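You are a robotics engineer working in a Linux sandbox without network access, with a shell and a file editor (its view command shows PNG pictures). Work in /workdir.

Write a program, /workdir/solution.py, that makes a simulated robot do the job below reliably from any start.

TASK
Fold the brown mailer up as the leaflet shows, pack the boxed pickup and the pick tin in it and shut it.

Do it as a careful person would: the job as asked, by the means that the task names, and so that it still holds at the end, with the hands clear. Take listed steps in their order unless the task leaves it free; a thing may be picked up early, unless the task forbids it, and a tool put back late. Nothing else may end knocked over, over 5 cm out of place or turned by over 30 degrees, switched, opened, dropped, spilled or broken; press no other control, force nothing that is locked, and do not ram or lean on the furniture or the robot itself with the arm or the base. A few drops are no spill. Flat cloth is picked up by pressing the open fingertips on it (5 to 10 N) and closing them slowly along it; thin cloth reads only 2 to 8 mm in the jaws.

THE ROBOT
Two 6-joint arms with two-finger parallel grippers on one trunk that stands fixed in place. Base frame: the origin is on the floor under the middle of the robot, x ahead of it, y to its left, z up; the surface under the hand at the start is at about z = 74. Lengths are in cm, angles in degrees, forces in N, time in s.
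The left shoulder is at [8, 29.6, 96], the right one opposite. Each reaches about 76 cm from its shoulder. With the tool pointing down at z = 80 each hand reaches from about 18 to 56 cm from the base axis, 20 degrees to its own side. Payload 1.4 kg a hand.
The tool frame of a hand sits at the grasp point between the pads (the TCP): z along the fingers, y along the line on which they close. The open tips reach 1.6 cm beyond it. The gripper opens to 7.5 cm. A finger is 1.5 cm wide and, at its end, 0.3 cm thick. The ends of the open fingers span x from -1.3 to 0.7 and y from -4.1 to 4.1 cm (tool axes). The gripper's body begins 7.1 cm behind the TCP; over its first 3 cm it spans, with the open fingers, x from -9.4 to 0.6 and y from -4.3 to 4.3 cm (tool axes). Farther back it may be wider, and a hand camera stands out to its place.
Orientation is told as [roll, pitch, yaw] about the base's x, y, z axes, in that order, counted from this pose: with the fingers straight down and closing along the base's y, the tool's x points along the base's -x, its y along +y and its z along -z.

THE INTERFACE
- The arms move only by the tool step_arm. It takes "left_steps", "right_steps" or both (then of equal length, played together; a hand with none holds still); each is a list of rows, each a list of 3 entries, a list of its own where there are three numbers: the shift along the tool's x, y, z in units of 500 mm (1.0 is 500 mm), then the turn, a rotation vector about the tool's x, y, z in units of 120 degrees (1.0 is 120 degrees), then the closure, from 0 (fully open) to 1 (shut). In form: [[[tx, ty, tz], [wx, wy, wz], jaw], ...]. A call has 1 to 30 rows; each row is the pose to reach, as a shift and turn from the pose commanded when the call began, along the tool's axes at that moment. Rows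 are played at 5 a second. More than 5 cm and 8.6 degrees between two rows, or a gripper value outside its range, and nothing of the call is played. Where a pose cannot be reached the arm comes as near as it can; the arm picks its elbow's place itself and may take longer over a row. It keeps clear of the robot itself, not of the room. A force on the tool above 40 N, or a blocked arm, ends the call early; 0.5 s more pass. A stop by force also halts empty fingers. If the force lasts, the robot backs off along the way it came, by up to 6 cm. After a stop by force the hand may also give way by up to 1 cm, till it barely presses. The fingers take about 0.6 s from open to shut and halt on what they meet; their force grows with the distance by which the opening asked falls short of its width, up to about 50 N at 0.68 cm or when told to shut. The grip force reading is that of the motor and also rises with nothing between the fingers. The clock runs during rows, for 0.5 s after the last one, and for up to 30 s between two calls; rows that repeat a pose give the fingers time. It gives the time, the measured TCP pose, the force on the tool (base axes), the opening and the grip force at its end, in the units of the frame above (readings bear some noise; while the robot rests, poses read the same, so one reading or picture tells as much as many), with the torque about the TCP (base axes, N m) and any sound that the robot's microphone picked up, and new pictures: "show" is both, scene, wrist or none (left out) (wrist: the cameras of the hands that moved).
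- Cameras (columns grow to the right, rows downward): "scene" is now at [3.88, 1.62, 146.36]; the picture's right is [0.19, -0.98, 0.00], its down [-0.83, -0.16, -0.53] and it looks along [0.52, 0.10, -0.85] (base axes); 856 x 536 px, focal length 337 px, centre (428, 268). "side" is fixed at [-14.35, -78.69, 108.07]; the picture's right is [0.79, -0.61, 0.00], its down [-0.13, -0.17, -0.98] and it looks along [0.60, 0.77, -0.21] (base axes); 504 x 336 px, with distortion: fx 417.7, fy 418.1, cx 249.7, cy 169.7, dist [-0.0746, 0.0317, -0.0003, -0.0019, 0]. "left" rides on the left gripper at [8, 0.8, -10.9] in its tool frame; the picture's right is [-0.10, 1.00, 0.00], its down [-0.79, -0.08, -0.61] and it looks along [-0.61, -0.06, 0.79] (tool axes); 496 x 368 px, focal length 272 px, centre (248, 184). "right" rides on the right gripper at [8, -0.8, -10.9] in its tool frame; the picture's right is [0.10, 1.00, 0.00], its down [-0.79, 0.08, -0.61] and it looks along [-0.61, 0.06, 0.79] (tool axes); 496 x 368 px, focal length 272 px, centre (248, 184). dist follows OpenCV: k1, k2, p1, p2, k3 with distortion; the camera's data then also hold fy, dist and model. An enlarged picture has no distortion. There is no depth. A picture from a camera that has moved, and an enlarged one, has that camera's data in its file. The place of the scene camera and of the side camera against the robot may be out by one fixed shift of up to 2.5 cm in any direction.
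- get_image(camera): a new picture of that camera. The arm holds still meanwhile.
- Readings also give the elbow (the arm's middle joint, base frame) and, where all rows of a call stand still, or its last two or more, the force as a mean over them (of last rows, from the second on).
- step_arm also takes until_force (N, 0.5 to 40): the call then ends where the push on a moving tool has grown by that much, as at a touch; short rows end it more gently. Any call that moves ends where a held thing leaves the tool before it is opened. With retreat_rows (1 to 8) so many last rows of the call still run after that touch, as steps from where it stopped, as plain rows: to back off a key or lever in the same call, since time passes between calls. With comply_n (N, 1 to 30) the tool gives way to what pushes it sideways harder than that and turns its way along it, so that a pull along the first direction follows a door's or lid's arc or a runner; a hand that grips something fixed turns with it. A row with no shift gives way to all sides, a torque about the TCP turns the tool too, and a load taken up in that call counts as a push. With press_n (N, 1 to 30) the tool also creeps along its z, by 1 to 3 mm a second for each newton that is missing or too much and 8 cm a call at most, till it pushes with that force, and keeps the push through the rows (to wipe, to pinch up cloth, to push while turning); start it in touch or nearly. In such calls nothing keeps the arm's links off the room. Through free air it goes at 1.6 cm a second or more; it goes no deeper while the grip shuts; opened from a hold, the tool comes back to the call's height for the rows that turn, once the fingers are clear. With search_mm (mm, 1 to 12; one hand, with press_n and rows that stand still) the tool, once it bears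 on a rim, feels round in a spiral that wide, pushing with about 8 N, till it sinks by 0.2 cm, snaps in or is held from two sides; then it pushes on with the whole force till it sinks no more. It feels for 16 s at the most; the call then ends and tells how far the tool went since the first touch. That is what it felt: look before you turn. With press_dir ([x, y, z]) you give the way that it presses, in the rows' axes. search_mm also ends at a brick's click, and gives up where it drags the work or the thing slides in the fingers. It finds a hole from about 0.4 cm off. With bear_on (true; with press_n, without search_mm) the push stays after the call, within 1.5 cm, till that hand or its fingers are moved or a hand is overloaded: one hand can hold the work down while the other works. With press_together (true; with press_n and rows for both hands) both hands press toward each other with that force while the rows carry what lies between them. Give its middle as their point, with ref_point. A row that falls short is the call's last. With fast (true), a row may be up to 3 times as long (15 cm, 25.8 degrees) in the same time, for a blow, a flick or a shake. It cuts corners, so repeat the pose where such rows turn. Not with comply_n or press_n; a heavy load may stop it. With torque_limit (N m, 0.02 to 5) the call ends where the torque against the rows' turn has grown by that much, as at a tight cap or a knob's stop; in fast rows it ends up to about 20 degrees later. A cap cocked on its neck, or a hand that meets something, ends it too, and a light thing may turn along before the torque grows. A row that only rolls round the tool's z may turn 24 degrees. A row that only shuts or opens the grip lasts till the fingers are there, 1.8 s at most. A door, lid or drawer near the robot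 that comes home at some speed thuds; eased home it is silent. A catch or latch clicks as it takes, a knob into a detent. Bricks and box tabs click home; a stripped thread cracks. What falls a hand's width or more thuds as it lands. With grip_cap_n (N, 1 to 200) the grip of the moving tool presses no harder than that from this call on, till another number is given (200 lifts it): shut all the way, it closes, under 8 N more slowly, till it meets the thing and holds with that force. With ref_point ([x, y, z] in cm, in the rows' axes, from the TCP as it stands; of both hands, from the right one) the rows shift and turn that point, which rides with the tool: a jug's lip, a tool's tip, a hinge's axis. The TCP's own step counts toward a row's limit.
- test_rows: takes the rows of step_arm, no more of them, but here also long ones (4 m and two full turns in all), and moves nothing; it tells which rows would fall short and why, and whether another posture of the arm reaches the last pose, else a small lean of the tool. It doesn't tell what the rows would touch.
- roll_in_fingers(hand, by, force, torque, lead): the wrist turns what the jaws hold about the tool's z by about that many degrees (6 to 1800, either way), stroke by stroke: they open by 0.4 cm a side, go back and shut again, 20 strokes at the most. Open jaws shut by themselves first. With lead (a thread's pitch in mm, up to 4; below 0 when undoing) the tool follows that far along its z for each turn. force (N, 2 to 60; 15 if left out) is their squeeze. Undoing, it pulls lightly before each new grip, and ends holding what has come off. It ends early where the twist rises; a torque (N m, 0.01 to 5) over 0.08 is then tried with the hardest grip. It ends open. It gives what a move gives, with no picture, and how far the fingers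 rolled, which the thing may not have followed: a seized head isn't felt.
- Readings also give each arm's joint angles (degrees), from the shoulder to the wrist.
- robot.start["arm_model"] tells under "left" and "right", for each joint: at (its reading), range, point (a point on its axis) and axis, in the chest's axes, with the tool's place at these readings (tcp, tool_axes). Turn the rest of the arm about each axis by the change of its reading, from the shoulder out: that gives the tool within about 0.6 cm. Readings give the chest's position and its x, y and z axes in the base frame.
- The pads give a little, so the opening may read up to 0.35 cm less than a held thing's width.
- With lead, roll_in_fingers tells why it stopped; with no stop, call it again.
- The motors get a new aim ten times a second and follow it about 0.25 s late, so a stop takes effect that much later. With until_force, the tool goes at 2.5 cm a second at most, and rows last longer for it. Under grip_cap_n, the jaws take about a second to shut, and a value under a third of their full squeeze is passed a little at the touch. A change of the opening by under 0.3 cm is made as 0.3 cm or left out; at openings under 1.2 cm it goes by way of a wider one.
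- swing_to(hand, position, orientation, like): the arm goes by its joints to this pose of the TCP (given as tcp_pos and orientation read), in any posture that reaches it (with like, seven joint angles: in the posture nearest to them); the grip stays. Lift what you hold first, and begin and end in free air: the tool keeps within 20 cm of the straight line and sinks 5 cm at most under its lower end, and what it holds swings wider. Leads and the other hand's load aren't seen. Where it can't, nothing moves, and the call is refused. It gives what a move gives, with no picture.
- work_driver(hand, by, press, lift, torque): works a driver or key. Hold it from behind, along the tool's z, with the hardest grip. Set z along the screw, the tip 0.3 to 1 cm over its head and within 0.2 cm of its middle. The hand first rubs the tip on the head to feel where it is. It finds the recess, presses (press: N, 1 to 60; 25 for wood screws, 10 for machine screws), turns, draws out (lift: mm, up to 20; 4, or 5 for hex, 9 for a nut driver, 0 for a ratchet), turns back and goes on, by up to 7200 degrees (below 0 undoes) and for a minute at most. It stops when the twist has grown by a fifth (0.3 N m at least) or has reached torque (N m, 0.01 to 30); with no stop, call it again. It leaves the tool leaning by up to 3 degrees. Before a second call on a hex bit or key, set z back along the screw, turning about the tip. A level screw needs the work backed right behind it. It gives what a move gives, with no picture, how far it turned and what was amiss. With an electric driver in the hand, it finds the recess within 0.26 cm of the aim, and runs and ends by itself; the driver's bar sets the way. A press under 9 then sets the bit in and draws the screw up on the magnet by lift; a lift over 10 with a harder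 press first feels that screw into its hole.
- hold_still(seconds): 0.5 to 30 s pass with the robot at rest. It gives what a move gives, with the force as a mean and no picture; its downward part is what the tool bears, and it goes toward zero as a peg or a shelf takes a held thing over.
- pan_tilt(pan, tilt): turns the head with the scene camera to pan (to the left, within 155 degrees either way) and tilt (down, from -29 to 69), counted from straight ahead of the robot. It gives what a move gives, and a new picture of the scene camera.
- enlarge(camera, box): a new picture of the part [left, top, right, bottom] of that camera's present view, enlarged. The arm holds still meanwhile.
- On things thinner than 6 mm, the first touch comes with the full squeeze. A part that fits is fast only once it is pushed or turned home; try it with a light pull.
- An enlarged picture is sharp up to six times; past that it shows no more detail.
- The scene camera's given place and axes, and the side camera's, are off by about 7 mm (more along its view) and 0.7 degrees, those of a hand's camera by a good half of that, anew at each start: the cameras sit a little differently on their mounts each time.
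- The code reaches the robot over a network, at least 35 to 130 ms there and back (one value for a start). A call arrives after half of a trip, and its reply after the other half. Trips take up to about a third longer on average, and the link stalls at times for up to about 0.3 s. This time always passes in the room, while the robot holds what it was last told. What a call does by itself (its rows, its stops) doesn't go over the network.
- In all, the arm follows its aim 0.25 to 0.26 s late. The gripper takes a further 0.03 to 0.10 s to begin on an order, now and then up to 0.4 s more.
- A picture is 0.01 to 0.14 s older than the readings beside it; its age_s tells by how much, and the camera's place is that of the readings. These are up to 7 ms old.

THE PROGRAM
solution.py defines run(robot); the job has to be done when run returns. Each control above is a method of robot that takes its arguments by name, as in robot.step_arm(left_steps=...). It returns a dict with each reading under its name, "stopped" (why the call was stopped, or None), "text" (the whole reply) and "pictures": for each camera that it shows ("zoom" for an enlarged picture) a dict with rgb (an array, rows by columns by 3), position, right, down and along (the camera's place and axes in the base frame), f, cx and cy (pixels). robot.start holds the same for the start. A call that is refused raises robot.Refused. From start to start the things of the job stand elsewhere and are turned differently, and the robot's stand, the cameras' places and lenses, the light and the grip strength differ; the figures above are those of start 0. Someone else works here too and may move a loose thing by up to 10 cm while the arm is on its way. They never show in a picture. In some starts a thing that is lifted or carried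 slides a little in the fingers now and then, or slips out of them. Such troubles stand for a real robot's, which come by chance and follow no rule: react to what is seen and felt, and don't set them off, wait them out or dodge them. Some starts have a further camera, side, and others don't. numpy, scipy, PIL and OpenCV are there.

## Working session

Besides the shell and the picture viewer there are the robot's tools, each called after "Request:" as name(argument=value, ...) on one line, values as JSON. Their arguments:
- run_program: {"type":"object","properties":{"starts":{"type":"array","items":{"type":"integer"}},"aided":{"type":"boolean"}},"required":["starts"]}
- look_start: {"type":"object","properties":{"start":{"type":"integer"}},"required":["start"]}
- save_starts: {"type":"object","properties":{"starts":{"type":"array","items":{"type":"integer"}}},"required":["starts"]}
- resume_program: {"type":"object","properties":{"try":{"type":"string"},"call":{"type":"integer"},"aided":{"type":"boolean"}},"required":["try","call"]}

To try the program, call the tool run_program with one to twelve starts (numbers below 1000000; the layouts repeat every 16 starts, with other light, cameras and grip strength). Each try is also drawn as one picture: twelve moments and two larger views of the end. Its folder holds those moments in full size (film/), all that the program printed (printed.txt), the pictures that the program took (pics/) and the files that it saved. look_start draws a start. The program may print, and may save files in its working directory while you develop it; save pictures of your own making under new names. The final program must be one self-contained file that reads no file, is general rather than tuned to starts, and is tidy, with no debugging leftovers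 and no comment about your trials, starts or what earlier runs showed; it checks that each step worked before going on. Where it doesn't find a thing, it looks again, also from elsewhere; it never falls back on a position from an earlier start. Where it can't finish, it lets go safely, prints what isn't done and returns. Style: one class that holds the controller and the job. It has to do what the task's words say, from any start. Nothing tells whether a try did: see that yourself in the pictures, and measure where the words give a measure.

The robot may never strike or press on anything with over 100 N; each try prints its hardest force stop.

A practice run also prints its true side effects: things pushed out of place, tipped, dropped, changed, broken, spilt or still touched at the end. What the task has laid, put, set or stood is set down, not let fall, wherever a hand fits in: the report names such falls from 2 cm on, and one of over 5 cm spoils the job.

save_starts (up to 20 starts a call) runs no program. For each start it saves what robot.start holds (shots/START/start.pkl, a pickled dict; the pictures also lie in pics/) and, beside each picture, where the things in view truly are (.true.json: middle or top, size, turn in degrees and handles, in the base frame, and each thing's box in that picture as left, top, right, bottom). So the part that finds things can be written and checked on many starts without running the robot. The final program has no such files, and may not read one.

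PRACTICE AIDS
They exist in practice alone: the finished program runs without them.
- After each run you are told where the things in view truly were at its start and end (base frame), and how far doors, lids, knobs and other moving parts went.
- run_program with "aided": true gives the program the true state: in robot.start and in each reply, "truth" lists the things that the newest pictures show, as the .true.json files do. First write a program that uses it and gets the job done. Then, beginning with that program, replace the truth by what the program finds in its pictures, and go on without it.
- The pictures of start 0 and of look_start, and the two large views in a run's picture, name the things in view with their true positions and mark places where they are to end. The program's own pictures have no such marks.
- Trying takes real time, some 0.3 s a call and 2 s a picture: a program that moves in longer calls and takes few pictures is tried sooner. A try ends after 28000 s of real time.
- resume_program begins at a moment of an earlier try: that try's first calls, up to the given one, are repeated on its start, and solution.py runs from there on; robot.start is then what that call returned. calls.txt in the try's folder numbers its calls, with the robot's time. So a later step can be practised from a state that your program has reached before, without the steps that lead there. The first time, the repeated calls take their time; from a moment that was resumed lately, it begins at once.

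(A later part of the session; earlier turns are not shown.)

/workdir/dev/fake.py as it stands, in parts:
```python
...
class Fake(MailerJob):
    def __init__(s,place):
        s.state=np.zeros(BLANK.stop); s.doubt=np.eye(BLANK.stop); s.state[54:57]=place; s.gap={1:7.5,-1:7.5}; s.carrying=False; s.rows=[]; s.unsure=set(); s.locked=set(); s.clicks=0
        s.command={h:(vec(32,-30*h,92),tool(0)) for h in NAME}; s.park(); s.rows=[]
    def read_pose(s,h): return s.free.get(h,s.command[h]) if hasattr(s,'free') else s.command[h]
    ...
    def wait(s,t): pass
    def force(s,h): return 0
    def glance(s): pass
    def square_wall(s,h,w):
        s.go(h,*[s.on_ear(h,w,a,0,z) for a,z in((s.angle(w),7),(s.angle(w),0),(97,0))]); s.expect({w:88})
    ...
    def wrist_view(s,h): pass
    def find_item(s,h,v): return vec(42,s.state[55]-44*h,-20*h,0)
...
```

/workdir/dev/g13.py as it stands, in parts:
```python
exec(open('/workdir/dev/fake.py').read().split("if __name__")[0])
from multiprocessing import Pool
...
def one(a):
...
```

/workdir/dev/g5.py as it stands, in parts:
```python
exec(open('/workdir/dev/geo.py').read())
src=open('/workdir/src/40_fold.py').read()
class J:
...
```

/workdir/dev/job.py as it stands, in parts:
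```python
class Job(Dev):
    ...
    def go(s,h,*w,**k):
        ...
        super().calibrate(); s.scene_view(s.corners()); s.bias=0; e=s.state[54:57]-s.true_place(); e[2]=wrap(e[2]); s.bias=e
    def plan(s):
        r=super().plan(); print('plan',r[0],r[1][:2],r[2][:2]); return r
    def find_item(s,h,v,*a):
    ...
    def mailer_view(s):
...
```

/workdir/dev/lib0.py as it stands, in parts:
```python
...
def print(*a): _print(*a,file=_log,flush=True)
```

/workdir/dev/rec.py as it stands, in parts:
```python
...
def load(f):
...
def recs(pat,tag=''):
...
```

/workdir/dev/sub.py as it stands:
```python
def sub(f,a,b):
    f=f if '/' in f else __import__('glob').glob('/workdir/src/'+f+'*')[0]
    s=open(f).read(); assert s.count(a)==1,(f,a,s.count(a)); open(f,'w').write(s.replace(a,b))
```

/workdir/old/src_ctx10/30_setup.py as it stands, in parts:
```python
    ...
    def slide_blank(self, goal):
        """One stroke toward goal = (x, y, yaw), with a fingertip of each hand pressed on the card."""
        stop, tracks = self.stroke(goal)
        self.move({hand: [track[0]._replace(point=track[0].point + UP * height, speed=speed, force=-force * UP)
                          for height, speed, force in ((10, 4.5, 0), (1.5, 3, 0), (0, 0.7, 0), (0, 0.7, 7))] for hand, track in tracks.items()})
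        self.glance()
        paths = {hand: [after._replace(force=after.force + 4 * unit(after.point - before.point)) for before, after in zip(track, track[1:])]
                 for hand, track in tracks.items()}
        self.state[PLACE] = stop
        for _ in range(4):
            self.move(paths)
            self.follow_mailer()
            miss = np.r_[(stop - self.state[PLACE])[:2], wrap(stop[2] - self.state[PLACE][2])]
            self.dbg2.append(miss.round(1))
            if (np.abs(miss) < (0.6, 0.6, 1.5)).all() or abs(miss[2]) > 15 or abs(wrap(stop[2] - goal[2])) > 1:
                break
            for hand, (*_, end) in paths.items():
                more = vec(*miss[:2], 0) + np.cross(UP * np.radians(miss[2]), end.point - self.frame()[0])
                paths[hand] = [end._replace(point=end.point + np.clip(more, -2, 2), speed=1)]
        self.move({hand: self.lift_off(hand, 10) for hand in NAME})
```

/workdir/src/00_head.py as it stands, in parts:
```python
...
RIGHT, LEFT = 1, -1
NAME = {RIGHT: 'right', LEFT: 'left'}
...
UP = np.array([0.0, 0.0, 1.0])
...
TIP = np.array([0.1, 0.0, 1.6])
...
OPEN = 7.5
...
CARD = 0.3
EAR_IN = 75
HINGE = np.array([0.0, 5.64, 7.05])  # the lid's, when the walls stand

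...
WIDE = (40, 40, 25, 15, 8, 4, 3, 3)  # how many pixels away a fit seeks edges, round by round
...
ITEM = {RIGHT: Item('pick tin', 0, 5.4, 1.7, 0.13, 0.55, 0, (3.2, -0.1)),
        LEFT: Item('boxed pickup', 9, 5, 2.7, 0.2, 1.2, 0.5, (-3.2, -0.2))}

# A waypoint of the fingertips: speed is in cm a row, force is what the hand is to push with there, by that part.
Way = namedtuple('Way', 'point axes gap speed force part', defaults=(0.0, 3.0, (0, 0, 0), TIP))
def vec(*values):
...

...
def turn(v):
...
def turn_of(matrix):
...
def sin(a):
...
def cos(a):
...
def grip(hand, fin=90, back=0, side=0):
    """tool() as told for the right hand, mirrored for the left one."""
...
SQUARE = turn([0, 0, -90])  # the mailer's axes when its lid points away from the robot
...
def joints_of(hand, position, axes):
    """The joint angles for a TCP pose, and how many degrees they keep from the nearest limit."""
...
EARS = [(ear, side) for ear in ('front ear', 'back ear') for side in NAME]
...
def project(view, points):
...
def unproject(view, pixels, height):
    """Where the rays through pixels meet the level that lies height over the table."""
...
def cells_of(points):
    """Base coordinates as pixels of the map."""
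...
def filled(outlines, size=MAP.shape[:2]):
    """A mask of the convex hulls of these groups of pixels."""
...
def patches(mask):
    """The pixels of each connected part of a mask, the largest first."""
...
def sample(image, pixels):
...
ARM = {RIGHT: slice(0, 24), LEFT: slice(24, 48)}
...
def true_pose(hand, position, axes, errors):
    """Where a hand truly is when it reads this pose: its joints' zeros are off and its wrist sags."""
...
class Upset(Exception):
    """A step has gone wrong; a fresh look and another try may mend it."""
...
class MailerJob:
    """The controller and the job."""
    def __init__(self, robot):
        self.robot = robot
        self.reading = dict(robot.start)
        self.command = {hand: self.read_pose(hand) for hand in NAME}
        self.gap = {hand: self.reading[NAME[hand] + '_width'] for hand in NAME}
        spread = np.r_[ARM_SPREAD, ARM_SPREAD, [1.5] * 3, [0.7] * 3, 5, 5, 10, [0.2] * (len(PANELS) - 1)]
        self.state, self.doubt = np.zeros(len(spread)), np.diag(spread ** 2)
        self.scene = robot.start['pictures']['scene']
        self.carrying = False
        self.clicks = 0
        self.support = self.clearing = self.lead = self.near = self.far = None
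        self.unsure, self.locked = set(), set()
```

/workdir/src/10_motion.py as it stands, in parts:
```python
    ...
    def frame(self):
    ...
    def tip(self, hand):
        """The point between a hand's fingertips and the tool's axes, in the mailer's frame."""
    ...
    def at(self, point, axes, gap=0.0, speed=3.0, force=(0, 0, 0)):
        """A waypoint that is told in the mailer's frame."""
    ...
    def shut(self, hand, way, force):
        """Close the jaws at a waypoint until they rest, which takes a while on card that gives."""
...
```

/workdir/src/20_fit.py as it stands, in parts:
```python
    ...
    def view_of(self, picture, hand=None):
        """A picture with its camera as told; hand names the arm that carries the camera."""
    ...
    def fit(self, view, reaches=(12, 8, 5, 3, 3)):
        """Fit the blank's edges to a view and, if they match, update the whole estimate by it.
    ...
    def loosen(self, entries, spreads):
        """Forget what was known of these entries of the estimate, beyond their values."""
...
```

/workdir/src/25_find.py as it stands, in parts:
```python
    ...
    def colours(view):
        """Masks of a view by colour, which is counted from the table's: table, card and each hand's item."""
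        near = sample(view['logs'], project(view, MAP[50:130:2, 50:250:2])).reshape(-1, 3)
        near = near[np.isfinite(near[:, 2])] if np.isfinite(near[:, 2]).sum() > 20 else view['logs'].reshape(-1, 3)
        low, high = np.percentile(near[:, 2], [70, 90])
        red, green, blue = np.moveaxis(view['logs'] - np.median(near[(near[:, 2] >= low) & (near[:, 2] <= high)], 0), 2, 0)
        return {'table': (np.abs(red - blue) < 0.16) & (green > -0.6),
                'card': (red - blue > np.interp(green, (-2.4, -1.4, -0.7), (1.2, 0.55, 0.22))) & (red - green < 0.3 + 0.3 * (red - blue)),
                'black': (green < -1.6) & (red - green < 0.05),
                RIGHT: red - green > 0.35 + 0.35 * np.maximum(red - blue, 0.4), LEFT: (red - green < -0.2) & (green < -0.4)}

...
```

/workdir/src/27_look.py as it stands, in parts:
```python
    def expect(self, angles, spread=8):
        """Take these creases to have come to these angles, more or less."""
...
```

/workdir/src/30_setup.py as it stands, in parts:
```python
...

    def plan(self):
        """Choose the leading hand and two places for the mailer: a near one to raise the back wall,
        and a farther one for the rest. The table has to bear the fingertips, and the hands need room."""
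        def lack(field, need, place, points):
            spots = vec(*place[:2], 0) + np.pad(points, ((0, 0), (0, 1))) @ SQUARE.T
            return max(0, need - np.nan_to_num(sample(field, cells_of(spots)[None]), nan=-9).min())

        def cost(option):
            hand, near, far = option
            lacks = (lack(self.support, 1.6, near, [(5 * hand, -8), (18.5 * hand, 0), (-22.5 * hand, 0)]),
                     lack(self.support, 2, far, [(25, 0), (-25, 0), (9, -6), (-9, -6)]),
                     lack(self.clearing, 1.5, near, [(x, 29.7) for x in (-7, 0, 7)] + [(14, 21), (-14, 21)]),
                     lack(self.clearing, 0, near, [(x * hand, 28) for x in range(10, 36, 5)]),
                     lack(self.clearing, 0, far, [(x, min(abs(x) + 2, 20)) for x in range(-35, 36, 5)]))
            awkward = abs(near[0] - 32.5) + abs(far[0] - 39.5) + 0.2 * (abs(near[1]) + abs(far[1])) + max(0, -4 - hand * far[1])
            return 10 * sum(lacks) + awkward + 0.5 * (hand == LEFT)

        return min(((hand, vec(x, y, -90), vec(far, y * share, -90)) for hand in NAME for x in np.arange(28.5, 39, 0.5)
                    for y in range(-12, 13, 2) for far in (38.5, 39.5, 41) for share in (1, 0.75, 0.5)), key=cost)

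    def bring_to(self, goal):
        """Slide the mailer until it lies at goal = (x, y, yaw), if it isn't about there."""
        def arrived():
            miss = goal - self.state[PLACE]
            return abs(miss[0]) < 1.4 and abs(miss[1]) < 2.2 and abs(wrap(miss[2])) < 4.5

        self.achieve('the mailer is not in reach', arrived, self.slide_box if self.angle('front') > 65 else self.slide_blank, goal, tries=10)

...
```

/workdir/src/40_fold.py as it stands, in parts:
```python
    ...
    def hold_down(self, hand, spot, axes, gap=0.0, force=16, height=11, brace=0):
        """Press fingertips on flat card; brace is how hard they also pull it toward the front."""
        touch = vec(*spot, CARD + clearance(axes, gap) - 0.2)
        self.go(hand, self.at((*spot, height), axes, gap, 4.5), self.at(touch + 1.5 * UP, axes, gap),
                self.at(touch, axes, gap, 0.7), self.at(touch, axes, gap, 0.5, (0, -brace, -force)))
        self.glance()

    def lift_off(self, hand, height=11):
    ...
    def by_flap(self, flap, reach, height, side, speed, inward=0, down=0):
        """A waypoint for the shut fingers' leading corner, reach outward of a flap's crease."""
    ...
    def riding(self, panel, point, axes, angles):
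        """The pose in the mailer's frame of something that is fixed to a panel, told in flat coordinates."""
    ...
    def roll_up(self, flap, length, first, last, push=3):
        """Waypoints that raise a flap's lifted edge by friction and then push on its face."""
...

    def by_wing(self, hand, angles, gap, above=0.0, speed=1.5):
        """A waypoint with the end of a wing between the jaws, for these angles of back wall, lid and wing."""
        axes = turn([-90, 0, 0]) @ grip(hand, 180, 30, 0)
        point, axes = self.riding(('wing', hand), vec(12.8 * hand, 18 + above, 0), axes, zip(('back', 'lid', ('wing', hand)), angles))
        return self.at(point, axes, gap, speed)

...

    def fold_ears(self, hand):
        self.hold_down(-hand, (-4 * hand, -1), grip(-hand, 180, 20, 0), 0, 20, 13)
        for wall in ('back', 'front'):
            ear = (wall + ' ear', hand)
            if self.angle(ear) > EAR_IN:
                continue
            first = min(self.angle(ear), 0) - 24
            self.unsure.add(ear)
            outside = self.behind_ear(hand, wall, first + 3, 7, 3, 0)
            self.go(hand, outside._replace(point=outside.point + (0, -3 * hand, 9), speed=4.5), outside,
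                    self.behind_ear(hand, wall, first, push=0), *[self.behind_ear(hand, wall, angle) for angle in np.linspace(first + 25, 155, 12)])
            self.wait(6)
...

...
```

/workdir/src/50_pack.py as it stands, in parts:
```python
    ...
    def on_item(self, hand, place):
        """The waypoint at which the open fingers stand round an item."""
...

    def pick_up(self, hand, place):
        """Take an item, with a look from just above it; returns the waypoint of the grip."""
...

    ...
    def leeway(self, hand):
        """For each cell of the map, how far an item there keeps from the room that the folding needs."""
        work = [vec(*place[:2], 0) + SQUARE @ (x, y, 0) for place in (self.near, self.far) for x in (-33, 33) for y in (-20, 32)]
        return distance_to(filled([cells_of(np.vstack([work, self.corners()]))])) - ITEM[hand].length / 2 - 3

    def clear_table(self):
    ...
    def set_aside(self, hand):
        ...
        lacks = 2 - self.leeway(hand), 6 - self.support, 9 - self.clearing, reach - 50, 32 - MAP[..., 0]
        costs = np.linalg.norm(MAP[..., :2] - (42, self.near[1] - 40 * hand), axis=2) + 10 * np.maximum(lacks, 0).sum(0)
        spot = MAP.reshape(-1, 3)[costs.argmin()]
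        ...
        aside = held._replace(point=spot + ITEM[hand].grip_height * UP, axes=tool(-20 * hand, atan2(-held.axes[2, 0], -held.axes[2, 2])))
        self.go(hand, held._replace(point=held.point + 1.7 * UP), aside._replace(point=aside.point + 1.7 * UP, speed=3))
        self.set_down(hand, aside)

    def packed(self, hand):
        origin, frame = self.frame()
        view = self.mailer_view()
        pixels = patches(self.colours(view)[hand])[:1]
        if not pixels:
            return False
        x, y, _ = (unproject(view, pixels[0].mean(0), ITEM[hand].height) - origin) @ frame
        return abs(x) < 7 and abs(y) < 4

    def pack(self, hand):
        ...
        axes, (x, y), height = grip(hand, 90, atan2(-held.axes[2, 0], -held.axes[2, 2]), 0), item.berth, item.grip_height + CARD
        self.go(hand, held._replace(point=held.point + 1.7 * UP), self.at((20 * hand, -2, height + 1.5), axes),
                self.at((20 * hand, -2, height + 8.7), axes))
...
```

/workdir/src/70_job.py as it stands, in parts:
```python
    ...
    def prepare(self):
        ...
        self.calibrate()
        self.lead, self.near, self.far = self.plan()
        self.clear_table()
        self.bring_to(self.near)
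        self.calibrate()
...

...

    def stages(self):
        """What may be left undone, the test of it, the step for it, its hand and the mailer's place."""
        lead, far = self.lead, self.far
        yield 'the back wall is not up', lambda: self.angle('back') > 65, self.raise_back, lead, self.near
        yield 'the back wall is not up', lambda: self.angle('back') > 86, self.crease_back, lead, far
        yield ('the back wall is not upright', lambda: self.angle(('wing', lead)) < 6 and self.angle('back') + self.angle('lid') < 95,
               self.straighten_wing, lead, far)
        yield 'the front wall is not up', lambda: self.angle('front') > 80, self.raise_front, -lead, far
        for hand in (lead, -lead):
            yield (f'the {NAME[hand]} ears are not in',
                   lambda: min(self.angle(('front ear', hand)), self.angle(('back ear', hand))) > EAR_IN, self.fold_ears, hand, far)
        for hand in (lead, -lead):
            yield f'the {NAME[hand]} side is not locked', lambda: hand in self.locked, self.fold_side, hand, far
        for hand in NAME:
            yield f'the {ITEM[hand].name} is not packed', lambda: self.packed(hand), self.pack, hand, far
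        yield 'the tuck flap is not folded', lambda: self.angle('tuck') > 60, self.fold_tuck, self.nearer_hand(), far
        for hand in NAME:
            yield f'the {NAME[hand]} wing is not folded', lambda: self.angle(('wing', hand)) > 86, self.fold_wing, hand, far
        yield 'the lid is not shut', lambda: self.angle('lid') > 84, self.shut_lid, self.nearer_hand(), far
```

View /tmp/a.png

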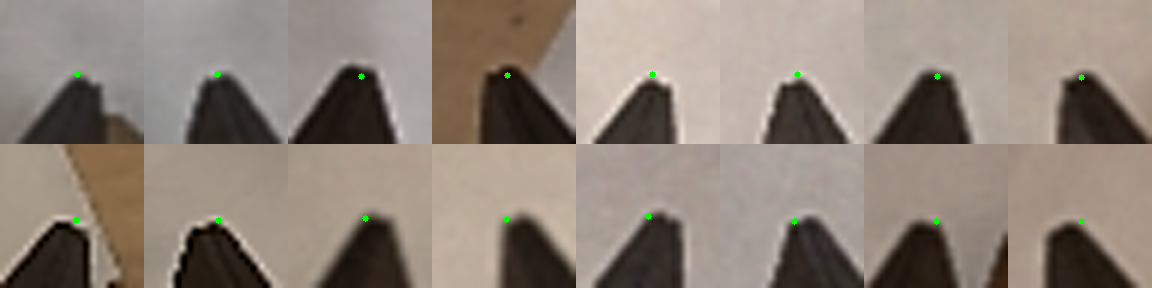

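```bash
cd /workdir && cat runs/103_start6/pics/013_left.json | head -c 900; echo; cat > dev/c20.py <<'E'
exec(open('/workdir/dev/rec.py').read())
np.set_printoptions(precision=1,sign=' ',floatmode='fixed')
run=sys.argv[1]; ck=pickle.load(open('/workdir/runs/%s/ck_1.pkl'%run,'rb'))
L=list(recs(run,'look')); d,r=L[0]
d0,r0=next(recs(run,'survey'))
first=vec(*r0['T']['brown mailer']['centre'][:2],r0['T']['brown mailer']['yaw'])+ck['bias']; second=ck['state'][54:57]
for hand in NAME:
    v0=[v for v in r['views'] if v['hand']==hand][0]; p0,A0=v0['read']; me,mc=(v0['told'][0]-p0)@A0,A0.T@v0['told'][1]
    fs=[f for f in sorted(glob.glob('/workdir/runs/%s/pics/*_%s.json'%(run,NAME[hand]))) if 0<int(f.split('/')[-1][:3])<int(open('/workdir/runs/%s/ck_1.txt'%run).read().split()[1])]
    for f in fs:
        j=json.load(open(f)); j=j.get('camera',j) if isinstance(j.get('camera'),dict) else j; n=int(f.split('/')[-1][:3])
        cam=np.stack([j[k] for k in('right','down','along')],1); A=Rotation.from_matrix(cam@mc.T).as_matrix(); p=vec(*j['position'])-A@me
        d.state=ck['state'].copy(); d.doubt=np.eye(len(d.state))*1e-6; d.state[57:]=0; d.state[54:57]=first if n<int(sys.argv[2]) else second
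        d.read_pose=lambda h:(p,A)
        v=d.view_of(dict(j,rgb=cv2.imread(f[:-4]+'png')[...,::-1]),hand); e0,a0=v['eye'].copy(),v['axes'].copy()
        s=ARM[hand].start; d.loosen(np.arange(s+12,s+18),[1.5]*3+[3]*3); sh=d.fit(v,WIDE)
        tp,tA=true_pose(hand,p,A,ck['state'][ARM[hand]]); tip=tp+tA@TIP; R=v['axes']@a0.T; tip2=v['eye']+R@(tip-e0)
        print(NAME[hand],n,'q',joints_of(hand,p,A)[0].round().astype(int),'share %.2f'%sh,'dtip',tip2-tip,'rot',turn_of(R))
E
python3 dev/c20.py 103_start6 70
```

```text
{"position": [22.93, 19.29, 90.84], "right": [0.6911, 0.7212, 0.048], "down": [0.2433, -0.2947, 0.9241], "along": [0.6805, -0.627, -0.3791], "f": 271.6, "cx": 248.0, "cy": 184.0, "age_s": 0.045}
right 5 q [  12   22  110  180    0   11] share 0.82 dtip [ 0.2  0.2  0.1] rot [-0.3 -0.0  0.4]
right 9 q [-10  10 132 160 -48   2] share 0.83 dtip [ 0.1  0.1  0.1] rot [-0.0 -0.4  0.6]
right 12 q [ 12 -16 120 146 -18 -27] share 0.90 dtip [ 0.1 -0.1  0.0] rot [-0.1 -0.3  0.4]
right 15 q [ 12  -8 115 168 -31 -75] share 0.66 dtip [ 0.2 -0.2 -0.0] rot [-0.1 -0.3  0.4]
right 19 q [  8  16 120 161 -11   6] share 0.83 dtip [ 0.0  0.3  0.1] rot [-0.2 -0.2  0.8]
right 22 q [ 23 -26 120 128   9  18] share 0.96 dtip [-0.0  0.2  0.0] rot [-0.2 -0.3  0.5]
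right 26 q [ 29 -32 120 131   0 -65] share 0.73 dtip [ 0.2 -0.1  0.2] rot [-0.3 -0.2  0.3]
right 50 q [ -8  -2 106 177 -12 -90] share 0.67 dtip [ 0.3 -0.1  0.1] rot [-0.1 -0.1  0.5]
right 67 q [ -8  -3 106 177 -12 -89] share 0.68 dtip [ 0.3 -0.2  0.1] rot [-0.1 -0.2  0.4]
right 87 q [  2   3 107 175 -12 -80] share 0.00 dtip [-0.0  0.0  0.0] rot [-0.0 -0.0  0.0]
right 109 q [  9  -3 106 174 -12 -74] share 0.68 dtip [ 1.2  0.6 -0.1] rot [ 0.1 -0.2  8.9]
right 127 q [ 10  -7 106 174 -12 -73] share 0.62 dtip [-0.0 -0.1 -0.0] rot [ 0.1 -0.2  0.3]
right 130 q [ 21  22 110 178  -3  17] share 0.80 dtip [-0.2  0.1  0.3] rot [-0.3  0.1 -0.3]
right 134 q [  3   7 133 148 -42  18] share 0.89 dtip [-0.2  0.1  0.1] rot [-0.1 -0.6  0.0]
right 137 q [ 28 -12 121 143 -10 -14] share 0.87 dtip [-0.1 -0.0 -0.0] rot [-0.1 -0.2 -0.2]
right 140 q [ 27  -6 115 160 -28 -58] share 0.69 dtip [-0.0 -0.2  0.0] rot [-0.2 -0.2 -0.2]
left 6 q [-29  30 106 180   0 -29] share 0.59 dtip [-0.3 -0.0  0.1] rot [ 0.2  0.0  1.0]
left 10 q [-14  14 135 148  32 -34] share 0.92 dtip [-0.3  0.1  0.1] rot [-0.0 -0.5  0.6]
left 13 q [-36   3 124 150   2   3] share 0.85 dtip [-0.3 -0.1  0.0] rot [ 0.0 -0.2  0.8]
left 16 q [-34   6 117 165  21  46] share 0.67 dtip [-0.1 -0.1 -0.1] rot [-0.1 -0.2  0.7]
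left 20 q [-25  28 116 167   1 -27] share 0.85 dtip [-0.2  0.2 -0.1] rot [-0.2 -0.1  0.1]
left 24 q [-45   1 128 141 -28 -38] share 0.96 dtip [-0.3 -0.0 -0.1] rot [ 0.0 -0.2  0.4]
left 27 q [-51  -1 133 141 -19  45] share 0.71 dtip [-0.1 -0.1 -0.2] rot [-0.1 -0.3  0.8]
left 37 q [-21  67  89 181 -37 -96] share 0.00 dtip [-0.0  0.0 -0.0] rot [-0.0 -0.0 -0.0]
left 39 q [-19  68  90 184 -35 -92] share 0.00 dtip [ 0.0  0.0 -0.0] rot [ 0.0  0.0 -0.0]
left 51 q [-23   7 108 179   6  54] share 0.53 dtip [-0.2  0.0 -0.0] rot [-0.1 -0.0  0.7]
left 57 q [ 14   7 129 151  -3  -1] share 0.00 dtip [ 0.0 -0.0 -0.0] rot [-0.0  0.0  0.0]
left 68 q [-23   7 108 179   5  54] share 0.52 dtip [-0.2  0.1  0.0] rot [ 0.0 -0.1  0.8]
left 89 q [-13  10 107 181   7  65] share 0.00 dtip [ 0.0  0.0 -0.0] rot [-0.0 -0.0  0.0]
left 110 q [-10   3 108 181   7  67] share 0.61 dtip [-6.6  0.1 -0.2] rot [-0.3 -0.2  8.3]
left 128 q [ -9   0 109 181   7  68] share 0.63 dtip [ 0.1  0.0 -0.2] rot [-0.3 -0.3 -0.3]
left 131 q [-19  28 109 185  -2 -20] share 0.77 dtip [-0.1 -0.0  0.2] rot [ 0.1  0.2  0.3]
left 135 q [ -3  14 135 155  38 -23] share 0.96 dtip [-0.1  0.0 -0.0] rot [-0.1 -0.7 -0.1]
left 138 q [-25  -4 125 150   6  12] share 0.88 dtip [-0.0 -0.0 -0.1] rot [-0.1 -0.2  0.0]
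```

```bash
cd /workdir && cp -r src old/src_103 && python3 - <<'E'
import sys,re; sys.path.insert(0,'dev')
from sub import sub
# sites
sub('00',"# A waypoint of the fingertips:","""# What a step needs of the mailer's place: how far ahead that may be (least, best, most) and, in the mailer's
# frame and for the right hand, points that the table has to bear and points that nothing may stand on.
Site = namedtuple('Site', 'ahead borne clear')
AHEAD, FLOOR = (38.5, 39.5, 41), [(9, -5), (-9, -5)]
FOR_LID = Site((28.5, 32.5, 38.5), [(5, -8), (18.5, 0), (-22.5, 0)],
               [(-14, 22), (-7, 31), (0, 31), (7, 31), *[(x, 28) for x in range(10, 36, 5)]])
FOR_BACK = Site(AHEAD, [(-22.5, 0), (15, 0)], [(x, 17) for x in range(10, 36, 5)])
FOR_EARS = Site(AHEAD, FLOOR, [(x, min(x, 20)) for x in range(15, 36, 5)])
FOR_SIDE = Site(AHEAD, [*FLOOR, (25.5, 0)], [(x, 9) for x in range(-35, 36, 5)])
FOR_BOX = Site(AHEAD, FLOOR, [(x, 14) for x in range(-35, 36, 5)])

# A waypoint of the fingertips:""")
sub('00',"self.support = self.clearing = self.lead = self.near = self.far = None\n        self.unsure, self.locked = set(), set()",
 "self.support = self.clearing = self.lead = None\n        self.unsure, self.locked, self.creased = set(), set(), set()")
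s=open('src/30_setup.py').read(); a=s.index("    def plan(self):"); b=s.index("    def bring_to(")
s=s[:a]+'''    def drawback(self, site, hand, place):
        """How badly a place of the mailer suits a step of this hand."""
        def lack(field, need, points):
            spots = vec(*place[:2], 0) + np.pad(points, ((0, 0), (0, 1))) * (hand, 1, 1) @ SQUARE.T
            return max(0, need - np.nan_to_num(sample(field, cells_of(spots)[None]), nan=-9).min())

        awkward = abs(place[0] - site.ahead[1]) + 0.2 * abs(place[1]) + 3 * max(0, -4 - hand * place[1])
        return 10 * (lack(self.support, 1.6, site.borne) + lack(self.clearing, 0, site.clear)) + awkward

    def place_for(self, site, hand):
        places = [vec(x, y, -90) for x in np.arange(site.ahead[0], site.ahead[2] + 0.1, 0.5) for y in range(-12, 13, 2)]
        return min(places, key=lambda place: self.drawback(site, hand, place))

    def choose_lead(self):
        """The hand that has the better room to raise the back wall."""
        return min(NAME, key=lambda hand: sum(self.drawback(site, hand, self.place_for(site, hand))
                                              for site in (FOR_LID, FOR_BACK)))

'''+s[b:]
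open('src/30_setup.py','w').write(s)
sub('50',"""        work = [vec(*place[:2], 0) + SQUARE @ (x, y, 0) for place in (self.near, self.far) for x in (-33, 33) for y in (-20, 32)]""",
"""        places = [stage[-1] for stage in self.stages()]
        work = [vec(*place[:2], 0) + SQUARE @ (x, y, 0) for place in places for x in (-33, 33) for y in (-20, 32)]""")
sub('50',"(42, self.near[1] - 40 * hand)","(42, -40 * hand)")
sub('50',"""        self.go(hand, held._replace(point=held.point + 1.7 * UP), aside._replace(point=aside.point + 1.7 * UP, speed=3))""",
"""        self.go(hand, held._replace(point=held.point + CARRY * UP), aside._replace(point=aside.point + CARRY * UP, speed=2))""")
sub('50',"held._replace(point=held.point + 1.7 * UP), self.at((20 * hand, -2, height + 1.5), axes),","held._replace(point=held.point + CARRY * UP), self.at((20 * hand, -2, height + CARRY), axes, 0, 2),")
sub('00',"EAR_IN = 75\n","CARRY = 2.6  # how high over the table an item is carried\nEAR_IN = 75\n")
# glare
sub('25',"RIGHT: red - green > 0.35 + 0.35 * np.maximum(red - blue, 0.4), LEFT:","RIGHT: red - green > np.interp(red - blue, (0.25, 0.5, 0.9, 3), (0.25, 0.38, 0.67, 1.4)),\n                LEFT:")
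sub('50','''        for _ in range(4):
            way = self.on_item(hand, place)
            self.go(hand, way._replace(point=way.point + UP - 8 * way.axes[:, 2], speed=4.5))
            place, before = self.find_item(hand, self.wrist_view(hand)), place
            if place is None:
                raise Upset('the item is gone')
            if np.linalg.norm(place[:2] - before[:2]) < 2.5:
                break
''','''        for _ in range(4):
            place, before = self.look_closely(hand, place), place
            if np.linalg.norm(place[:2] - before[:2]) < 2.5:
                break
''')
sub('50','''    def pick_up(self''','''    def look_closely(self, hand, place):
        """An item's place as seen from just above it; from other sides too, if glare hides it."""
        way = self.on_item(hand, place)
        for swing, distance in ((0, 8), (25, 9), (-25, 9), (0, 15)):
            axes = turn(swing * UP) @ way.axes
            self.go(hand, Way(way.point + UP - distance * axes[:, 2], axes, OPEN, 4.5))
            seen = self.find_item(hand, self.wrist_view(hand))
            if seen is not None:
                return seen
        raise Upset('the item is gone')

    def pick_up(self''')
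sub('50','''        view = self.mailer_view()
        pixels = patches(self.colours(view)[hand])[:1]
        if not pixels:
            return False
        x, y, _ = (unproject(view, pixels[0].mean(0), ITEM[hand].height) - origin) @ frame
        return abs(x) < 7 and abs(y) < 4
''','''        inside = [origin + frame @ (x, y, ITEM[hand].height) for x in (-7.5, 7.5) for y in (-4.5, 4.5)]
        for camera in (None, -hand):
            view = self.wrist_view(camera) if camera else self.mailer_view()
            window = filled([project(view, inside)], view['rgb'].shape[:2])
            if window.any() and self.colours(view)[hand][window].mean() > 0.025:
                return True
        return False
''')
# hold trim
sub('40','''        """Press fingertips on flat card; brace is how hard they also pull it toward the front."""''','''        """Press fingertips on flat card, lightly at first and then by what that felt like;
        brace is how hard they also pull it toward the front."""''')
sub('40','''self.at(touch, axes, gap, 0.5, (0, -brace, -force)))
''','''self.at(touch, axes, gap, 0.5, (0, 0, -10)))
        more = np.clip(force - 10, force - 3 - self.force(hand), 29 - self.force(hand))
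        self.go(hand, self.at(touch, axes, gap, 0.5, (0, -brace, -10 - more)))
''')
s=open('src/40_fold.py').read(); a=s.index("    def by_wing("); b=s.index("    def fold_ears(")
s=s[:a]+'''    def by_end(self, flap, angles, gap, above=0.0, speed=1.5):
        """A waypoint with the end of a wing or a front ear between the jaws, for these angles of the creases up to it."""
        name, hand = flap
        creases, toward, along = (('back', 'lid', flap), 1, 18) if name == 'wing' else (('front', flap), -1, 9.3)
        axes = turn([-90 * toward, 0, 0]) @ grip(hand, 180, 30, 0)
        return self.at(*self.riding(flap, vec(12.8 * hand, toward * (along + above), 0), axes, zip(creases, angles)), gap, speed)

    def straighten_wing(self, hand):
        """Bend the pried wing back, or it would be in the way of the side; and stand the back wall up by it."""
        wing = ('wing', hand)
        self.hold_down(-hand, (-18.5 * hand, 0), grip(-hand, 180, 38, 0), OPEN, 22, 9)
        first = self.angle('back'), self.angle('lid'), self.angle(wing)
        above = self.by_end(wing, first, 5, 5)
        self.go(hand, above._replace(point=above.point + (0, -6 * hand, 1), speed=4.5), above, self.by_end(wing, first, 5))
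        self.shut(hand, self.by_end(wing, first, 0), 40)
        self.expect({'back': 80, 'lid': 0, wing: 0, **{('back ear', side): -20 for side in NAME}})
        self.go(hand, *[self.by_end(wing, angles, 0) for angles in ((108, 0, 5), (118, 0, -12), (118, 0, -24))])
        self.wait(3)
        self.go(hand, *[self.by_end(wing, angles, 0) for angles in ((118, 0, -12), (105, 0, -2), (80, 0, -2))])
        self.go(hand, *[self.by_end(wing, (80, 0, -2), 3)] * 3, self.at((18 * hand, 5, 14), grip(hand, 170, 30, 0), 3))
        self.go(-hand, *self.lift_off(-hand))

    def on_front(self, hand, angle, force=0):
        """A waypoint with the shut fingers on the front wall's outer face; they push as steeply as friction allows."""
        point = vec(2 * hand, -5.64 - 5.9 * cos(angle) - 0.4 * sin(angle), CARD / 2 + 5.9 * sin(angle) - 0.4 * cos(angle))
        axes = grip(hand, 180, 35, np.interp(angle, (110, 140), (-30, -39)))
        return self.at(point, axes, 0, 0.8, force * vec(0, sin(158 - angle), -cos(158 - angle)))

    def raise_front(self, hand):
        """Push the front wall over until its ears meet the sides; if it stands already, press it nearly flat."""
        def push(*ways):
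            to_holder = self.frame()[1] @ (-2 * hand, 0, 0)
            self.go(hand, *[way._replace(force=way.force + to_holder) for way in ways])

        first = self.angle('front')
        self.hold_down(-hand, (-2.3 * hand, 2.6), grip(-hand, 180, 42, -9), 0, 24, brace=3)
        flap = (vec(2 * hand, -5.64, 0), vec(0, -1, 0), lambda side: grip(hand, 180, 33, -side))
        self.go(hand, self.by_flap(flap, 7.5, 9, 5, 4.5), self.by_flap(flap, 7.5, 1 if first < 50 else 3, 5, 1.5))
        push(*self.roll_up(flap, 6.81, min(first + 3, 22 if first < 50 else 45), 100), self.on_front(hand, 115, 4))
        self.expect({'front': 112})
        self.glance()
        last = 115
        for angle, force in ((124, 5), (132, 7), (141, 11), (149, 14), (155, 15)) if first > FRONT_UP else ():
            if self.force(hand) < 28:
                push(self.on_front(hand, angle, force))
                last = angle
        if self.tip(hand)[0][2] < 5.9 * sin(137):
            self.creased.add('front')
        self.wait(12)
        self.go(hand, *[self.on_front(hand, angle) for angle in np.linspace(last - 10, 0.52 * last, 6)])
        for each in (hand, -hand):
            self.go(each, *self.lift_off(each))
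        self.expect({'front': 0.59 * last, **{('front ear', side): -30 * bool(self.creased) for side in NAME}})

    def splay_ear(self, hand):
        """Bend a front ear outward. In line with its wall, it would jam on the side when that is pressed over."""
        ear = ('front ear', hand)
        self.hold_down(-hand, (-4 * hand, -1), grip(-hand, 180, 20, 0), 0, 20, 13)
        first = self.angle('front'), self.angle(ear)
        self.go(hand, self.by_end(ear, (80, first[1]), 4, 7, 4.5), self.by_end(ear, first, 4, 4), self.by_end(ear, first, 4))
        self.shut(hand, self.by_end(ear, first, 0), 40)
        self.expect({'front': 76, ear: -18})
        self.go(hand, *[self.by_end(ear, angles, 0) for angles in ((97, 0), (103, -20), (103, -45))])
        self.wait(4)
        self.go(hand, *[self.by_end(ear, angles, 0) for angles in ((100, -20), (85, -15))])
        self.go(hand, *[self.by_end(ear, (85, -15), 3.5)] * 3, self.by_end(ear, (85, -15), 3.5, 7, 2.5))
        self.go(-hand, *self.lift_off(-hand))

'''+s[b:]
open('src/40_fold.py','w').write(s)
sub('00',"EAR_IN = 75\n","FRONT_UP, EAR_IN = 55, 75  # angles from which on these count as folded\n")
sub('70','''        self.lead, self.near, self.far = self.plan()
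        self.clear_table()
        self.bring_to(self.near)''','''        self.lead = self.choose_lead()
        self.clear_table()
        self.bring_to(self.place_for(FOR_LID, self.lead))''')
s=open('src/70_job.py').read(); a=s.index("    def stages(self)")
s=s[:a]+'''    def stages(self):
        """What may be left undone, the test of it, the step for it, its hand and the mailer's place."""
        def stage(trouble, done, step, hand, site):
            return trouble, done, step, hand, self.place_for(site, hand)

        lead, angle = self.lead, self.angle
        yield stage('the back wall is not up', lambda: angle('back') > 65, self.raise_back, lead, FOR_LID)
        yield stage('the back wall is not creased', lambda: angle('back') > 86, self.crease_back, lead, FOR_BACK)
        yield stage('the back wall is not upright', lambda: angle(('wing', lead)) < 6 and angle('back') + angle('lid') < 95,
                    self.straighten_wing, lead, FOR_BACK)
        yield stage('the front wall is not up', lambda: angle('front') > FRONT_UP, self.raise_front, lead, FOR_BOX)
        for hand in NAME:
            yield stage('a front ear is in the way', lambda: angle(('front ear', hand)) < -5, self.splay_ear, hand, FOR_BOX)
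        yield stage('the front wall is not creased', lambda: self.creased and angle('front') > 78, self.raise_front, lead, FOR_BOX)
        for hand in (lead, -lead):
            yield stage(f'the {NAME[hand]} ears are not in', lambda: all(angle(ear) > EAR_IN for ear in EARS if ear[1] == hand),
                        self.fold_ears, hand, FOR_EARS)
        for hand in (lead, -lead):
            yield stage(f'the {NAME[hand]} side is not locked', lambda: hand in self.locked, self.fold_side, hand, FOR_SIDE)
        for hand in NAME:
            yield stage(f'the {ITEM[hand].name} is not packed', lambda: self.packed(hand), self.pack, hand, FOR_BOX)
        yield stage('the tuck flap is not folded', lambda: angle('tuck') > 60, self.fold_tuck, RIGHT, FOR_BOX)
        for hand in NAME:
            yield stage(f'the {NAME[hand]} wing is not folded', lambda: angle(('wing', hand)) > 86, self.fold_wing, hand, FOR_BOX)
        yield stage('the lid is not shut', lambda: angle('lid') > 84, self.shut_lid, RIGHT, FOR_BOX)
'''
open('src/70_job.py','w').write(s)
sub('30',"self.slide_box if self.angle('front') > 65","self.slide_box if self.angle('front') > FRONT_UP")
sub('dev/job.py',"""    def plan(s):
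        r=super().plan(); print('plan',r[0],r[1][:2],r[2][:2]); return r""","""    def choose_lead(s):
        s.lead=super().choose_lead(); P=['%g,%g'%tuple(x[-1][:2]) for x in s.stages()]; print('plan',s.lead,*['%d:%s'%(i+1,p) for i,p in enumerate(P) if not i or p!=P[i-1]]); return s.lead""")
sub('dev/fake.py',"s.locked=set();","s.locked=set(); s.creased=set();")
sub('dev/fake.py',"    def glance(s): pass","    def glance(s): pass\n    def place_for(s,*a): return None")
sub('dev/g13.py',"i==8","i==11")
E
cat > /tmp/p.py <<'E'
exec(open('/workdir/dev/rec.py').read())
seen=set()
for f in sorted(glob.glob('/workdir/runs/*/ck_1.pkl'))[::-1]:
    n=f.split('/')[-2].split('_')[1]; ck=pickle.load(open(f,'rb'))
    if n in seen or 'clearing' not in ck: continue
    seen.add(n); d=MailerJob.__new__(MailerJob); d.__dict__.update(ck); d.lead=d.choose_lead()
    S=list(d.stages()); P=['%g,%g'%tuple(x[-1][:2]) for x in S]
    print(n,d.lead,*['%d:%s'%(i+1,p) for i,p in enumerate(P) if not i or p!=P[i-1]],'|',*['%.0f'%d.drawback(s,h,d.place_for(s,h)) for s,h in((FOR_LID,d.lead),(FOR_BACK,d.lead),(FOR_EARS,1),(FOR_EARS,-1),(FOR_SIDE,1),(FOR_SIDE,-1),(FOR_BOX,1))])
E
python3 /tmp/p.py; python3 dev/g13.py "[(39.5,0,-90,1),(38.2,0,-90,1),(39.5,4,-90,1),(39.5,-4,-90,-1),(39.5,-4,-90,1)]"
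```

```text
start7 -1 1:32.5,0 2:39.5,0 9:38.5,12 10:39.5,0 | 0 0 20 0 0 0 0
start6 1 1:32.5,0 2:39.5,0 | 0 0 0 0 0 0 0
start12 1 1:31.5,2 2:39.5,0 | 1 0 0 0 0 0 0
start1 -1 1:33,-12 2:39.5,0 9:38.5,-2 10:39.5,-10 11:39.5,0 | 3 0 7 0 0 2 0
start8 1 1:32.5,0 2:39.5,0 | 0 0 0 0 0 0 0
start3 1 1:32.5,0 2:39.5,0 | 0 0 0 0 0 0 0
start0 1 1:36,0 2:39.5,0 | 4 0 0 0 0 0 0
start5 -1 1:38,0 2:39.5,0 | 6 0 0 0 0 0 0
start4 1 1:32.5,0 2:39.5,0 | 0 0 0 0 0 0 0
start2 1 1:32.5,0 2:39.5,0 | 0 0 0 0 0 0 0
start13 1 1:32.5,0 2:39.5,0 | 0 0 0 0 0 0 0
                     crack2  sting3  raont4  spear5  spear6  raont7  foars8  foars9 foide10 foide11 paack12 paack13 fouck14 foing15 foing16 shlid17
(39.5, 0, -90, 1)         .       .       .       .       .       .     10j     10j       .       .       .       .       .       .       .       .
(38.2, 0, -90, 1)         .       .      4d       .       .       .      7j      7j       .       .       .       .       .       .       .       .
(39.5, 4, -90, 1)         .       .       .       .       .       .       .      8j       .       .       .       .      7j       .       .       .
(39.5, -4, -90, -1)       .       .       .       .       .       .       .      8j       .       .       .       .       .       .       .       .
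(39.5, -4, -90, 1)       3j       .       .       .       .       .      8j       .       .       .       .       .       .       .       .       .
```

```bash
cd /workdir && cat > /tmp/k.py <<'E'
exec(open('/workdir/dev/rec.py').read())
ck=pickle.load(open('/workdir/runs/103_start1/ck_6.pkl','rb')); am=ck['reading']['arm_model']['right']
print({k:(v if k!='joints' else [(j['range']) for j in v]) for k,v in am.items()} if isinstance(am,dict) else am)
for f in sorted(glob.glob('/workdir/runs/104*/ck_c*.pkl'))[::4]+['/workdir/runs/103_start1/ck_6.pkl']:
    ck=pickle.load(open(f,'rb')); d=MailerJob.__new__(MailerJob); d.__dict__.update(ck)
    for h in NAME:
        q,s=joints_of(h,*d.read_pose(h)); print(h,vec(q[0],q[1],q[2]-q[1],q[3]-q[2],q[4],q[5]),d.reading[NAME[h]+'_joint angles'])
E
python3 /tmp/k.py | cut -c1-400
cat > /tmp/k2.py <<'E'
exec(open('/workdir/dev/fake.py').read().split("if __name__")[0])
np.set_printoptions(precision=0)
ck=pickle=__import__('pickle').load(open('/workdir/runs/103_start1/ck_6.pkl','rb'))
d=Fake((38,-11,-85)); d.state=ck['state'].copy(); d.rows=[]; d.fold_ears(1)
for i,(bl,hs,moving,line,fn) in enumerate(d.rows):
    if 1 in moving:
        q,s=joints_of(1,*hs[1][:2])
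        if s<9: print(i,line,q,'%.0f'%s,hs[1][0])
E
python3 /tmp/k2.py
```

```text
{'at': [32.62, 18.76, 0.0, 80.44, 80.56, 90.29, 32.37], 'range': [[-148.0, 173.0], [-88.0, 118.0], [0.0, 0.0], [2.0, 175.0], [-88.0, 88.0], [2.0, 178.0], [-118.0, 118.0]], 'point': [[6.0, -30.0, -4.09], [7.68, -28.92, 0.0], [7.68, -28.92, 0.0], [14.83, -24.34, 25.0], [36.01, -10.79, 27.0], [39.37, -8.65, 19.62], [36.06, -10.78, 16.07]], 'axis': [[0.0, 0.0, 1.0], [-0.539, 0.8423, 0.0], [0.0, 0.0, 0
1 [ 30.1  38.2 104.1   6.8 -31.5 -50.9] [30.1, 38.2, 0.0, 117.7, -6.9, 58.5, -50.9]
-1 [-47.7  20.1 126.6   5.6  20.6  35.8] [47.8, 20.1, 0.0, 140.2, -8.0, 69.4, -35.7]
1 [ 30.   38.2 104.1   6.9 -30.5 -50.9] [30.1, 38.2, 0.0, 117.8, -6.9, 59.5, -50.8]
-1 [-47.4   5.3 120.6  26.5  20.4  36.6] [47.5, 5.4, 0.0, 134.2, 12.7, 69.6, -36.5]
1 [ 30.   38.2 104.1   6.9 -30.5 -50.9] [30.1, 38.2, 0.0, 117.8, -6.9, 59.5, -50.8]
-1 [-49.3  16.7 127.5  -4.4   9.5  42.9] [49.4, 16.7, 0.0, 141.2, -18.1, 80.5, -42.8]
1 [ 29.9  38.2 104.2   6.9 -30.1 -51.4] [29.9, 38.2, 0.0, 117.8, -6.8, 59.9, -51.3]
-1 [-42.7  24.  128.1 -19.8   9.5  53.9] [42.8, 24.0, 0.0, 141.8, -33.5, 80.6, -53.9]
1 [ 29.8  38.2 104.    7.1 -29.6 -51.5] [30.0, 38.2, 0.0, 117.8, -6.7, 60.6, -51.4]
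-1 [-47.2   4.1 128.3   4.    8.1  48. ] [47.3, 4.1, 0.0, 142.0, -9.8, 82.0, -48.0]
1 [-13.2   9.9  95.8  75.   -9.7 -87.5] [-13.1, 10.0, 0.0, 109.5, 61.3, 80.2, -87.3]
-1 [-26.9  14.4  90.3  70.2   8.6  56.5] [27.0, 14.5, 0.0, 104.1, 56.4, 81.5, -56.5]
19 1263 [-13.  40. 101. 195. -28. -63.] 8 [ 42. -34.  89.]
20 1263 [-13.  46. 100. 197. -32. -57.] 5 [ 43. -33.  88.]
21 1263 [-14.  52.  99. 199. -36. -52.] 2 [ 45. -32.  88.]
22 1263 [-14.  57.  97. 200. -41. -47.] -1 [ 46. -31.  87.]
23 1263 [-14.  62.  96. 201. -45. -41.] -3 [ 47. -30.  87.]
24 1263 [-14.  67.  96. 201. -50. -34.] -3 [ 48. -29.  86.]
25 1263 [-14.  70.  97. 200. -54. -27.] -1 [ 50. -28.  86.]
26 1263 [-14.  71.  99. 197. -59. -18.] 3 [ 51. -27.  85.]
27 1263 [-13.  73. 102. 197. -59. -18.] 7 [ 51. -27.  83.]
85 1263 [ -21.  -10.  125.  181.  -43. -114.] 4 [ 27. -29.  85.]
86 1263 [ -19.   -6.  132.  181.  -43. -113.] 5 [ 27. -28.  83.]
87 1263 [ -17.   -1.  140.  180.  -43. -111.] 7 [ 27. -28.  81.]
88 1263 [ -15.    6.  149.  179.  -43. -110.] 8 [ 27. -27.  78.]
130 1267 [ -16.   20.  129.  188.  -40. -113.] 5 [ 36. -31.  82.]
131 1270 [ -16.   19.  127.  188.  -40. -113.] 5 [ 36. -31.  83.]
132 1270 [ -16.   18.  125.  188.  -40. -113.] 5 [ 36. -31.  84.]
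133 1270 [ -16.   15.  120.  188.  -40. -113.] 5 [ 36. -31.  86.]
134 1270 [ -16.   13.  115.  188.  -40. -113.] 5 [ 36. -31.  88.]
```

```bash
cd /workdir && sed -n '243,250p' runs/103_start7/calls.txt; sed -n '311,321p' runs/103_start1/calls.txt; grep -rh "SHORT" runs/0[5-9]*/log.txt runs/10*/log.txt | cut -c1-170 | tail -12
```

```text
243 440.9 s step_arm
244 440.9 s enlarge
245 443.1 s step_arm
246 446.7 s step_arm
247 453.2 s hold_still
248 456.4 s step_arm
249 458.8 s step_arm
250 461.0 s step_arm
311 567.2 s step_arm
312 567.4 s enlarge
313 570.0 s step_arm
314 573.6 s step_arm
315 580.2 s hold_still
316 583.4 s step_arm
317 586.1 s step_arm
318 590.1 s step_arm
319 596.7 s hold_still
320 599.8 s step_arm
321 600.6 s step_arm
  SHORT 156 crease_back:1154 left hand ou(row 1: joint 4 at its end (1 is at the shoulder); short by 2.4 cm and 1.0 degrees)
  SHORT 158 withdraw:1437 left hand ou(row 19: joint 6 at its end (1 is at the shoulder); short by 0.8 cm and 1.0 degrees)
  SHORT 313 fold_ears:1242 right hand o(row 9: joint 4 at its end (1 is at the shoulder); short by 0.9 cm and 4.0 degrees)
  SHORT 317 fold_ears:1242 right hand o(row 10: joint 6 at its end (1 is at the shoulder); short by 0.6 cm and 4.0 degrees)
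  SHORT 320 fold_ears:1246 right hand o(row 12: joint 4 at its end (1 is at the shoulder); short by 3.1 cm and 0.0 degrees)
  SHORT 321 withdraw:1469 right hand o(row 1: joint 4 at its end (1 is at the shoulder); short by 1.3 cm and 1.0 degrees)
  SHORT 330 fold_ears:1242 right hand o(row 7: joint 4 at its end (1 is at the shoulder); short by 0.9 cm and 4.0 degrees)
  SHORT 333 fold_ears:1246 right hand o(row 13: joint 4 at its end (1 is at the shoulder); short by 2.0 cm and 0.0 degrees)
  SHORT 245 fold_ears:1242 left hand ou(row 7: joint 4 at its end (1 is at the shoulder); short by 1.5 cm and 8.0 degrees)
  SHORT 248 fold_ears:1246 left hand ou(row 13: joint 4 at its end (1 is at the shoulder); short by 2.8 cm and 1.0 degrees)
  SHORT 258 fold_ears:1242 left hand ou(row 7: joint 4 at its end (1 is at the shoulder); short by 0.9 cm and 4.0 degrees)
  SHORT 261 fold_ears:1246 left hand ou(row 13: joint 4 at its end (1 is at the shoulder); short by 2.2 cm and 1.0 degrees)
```

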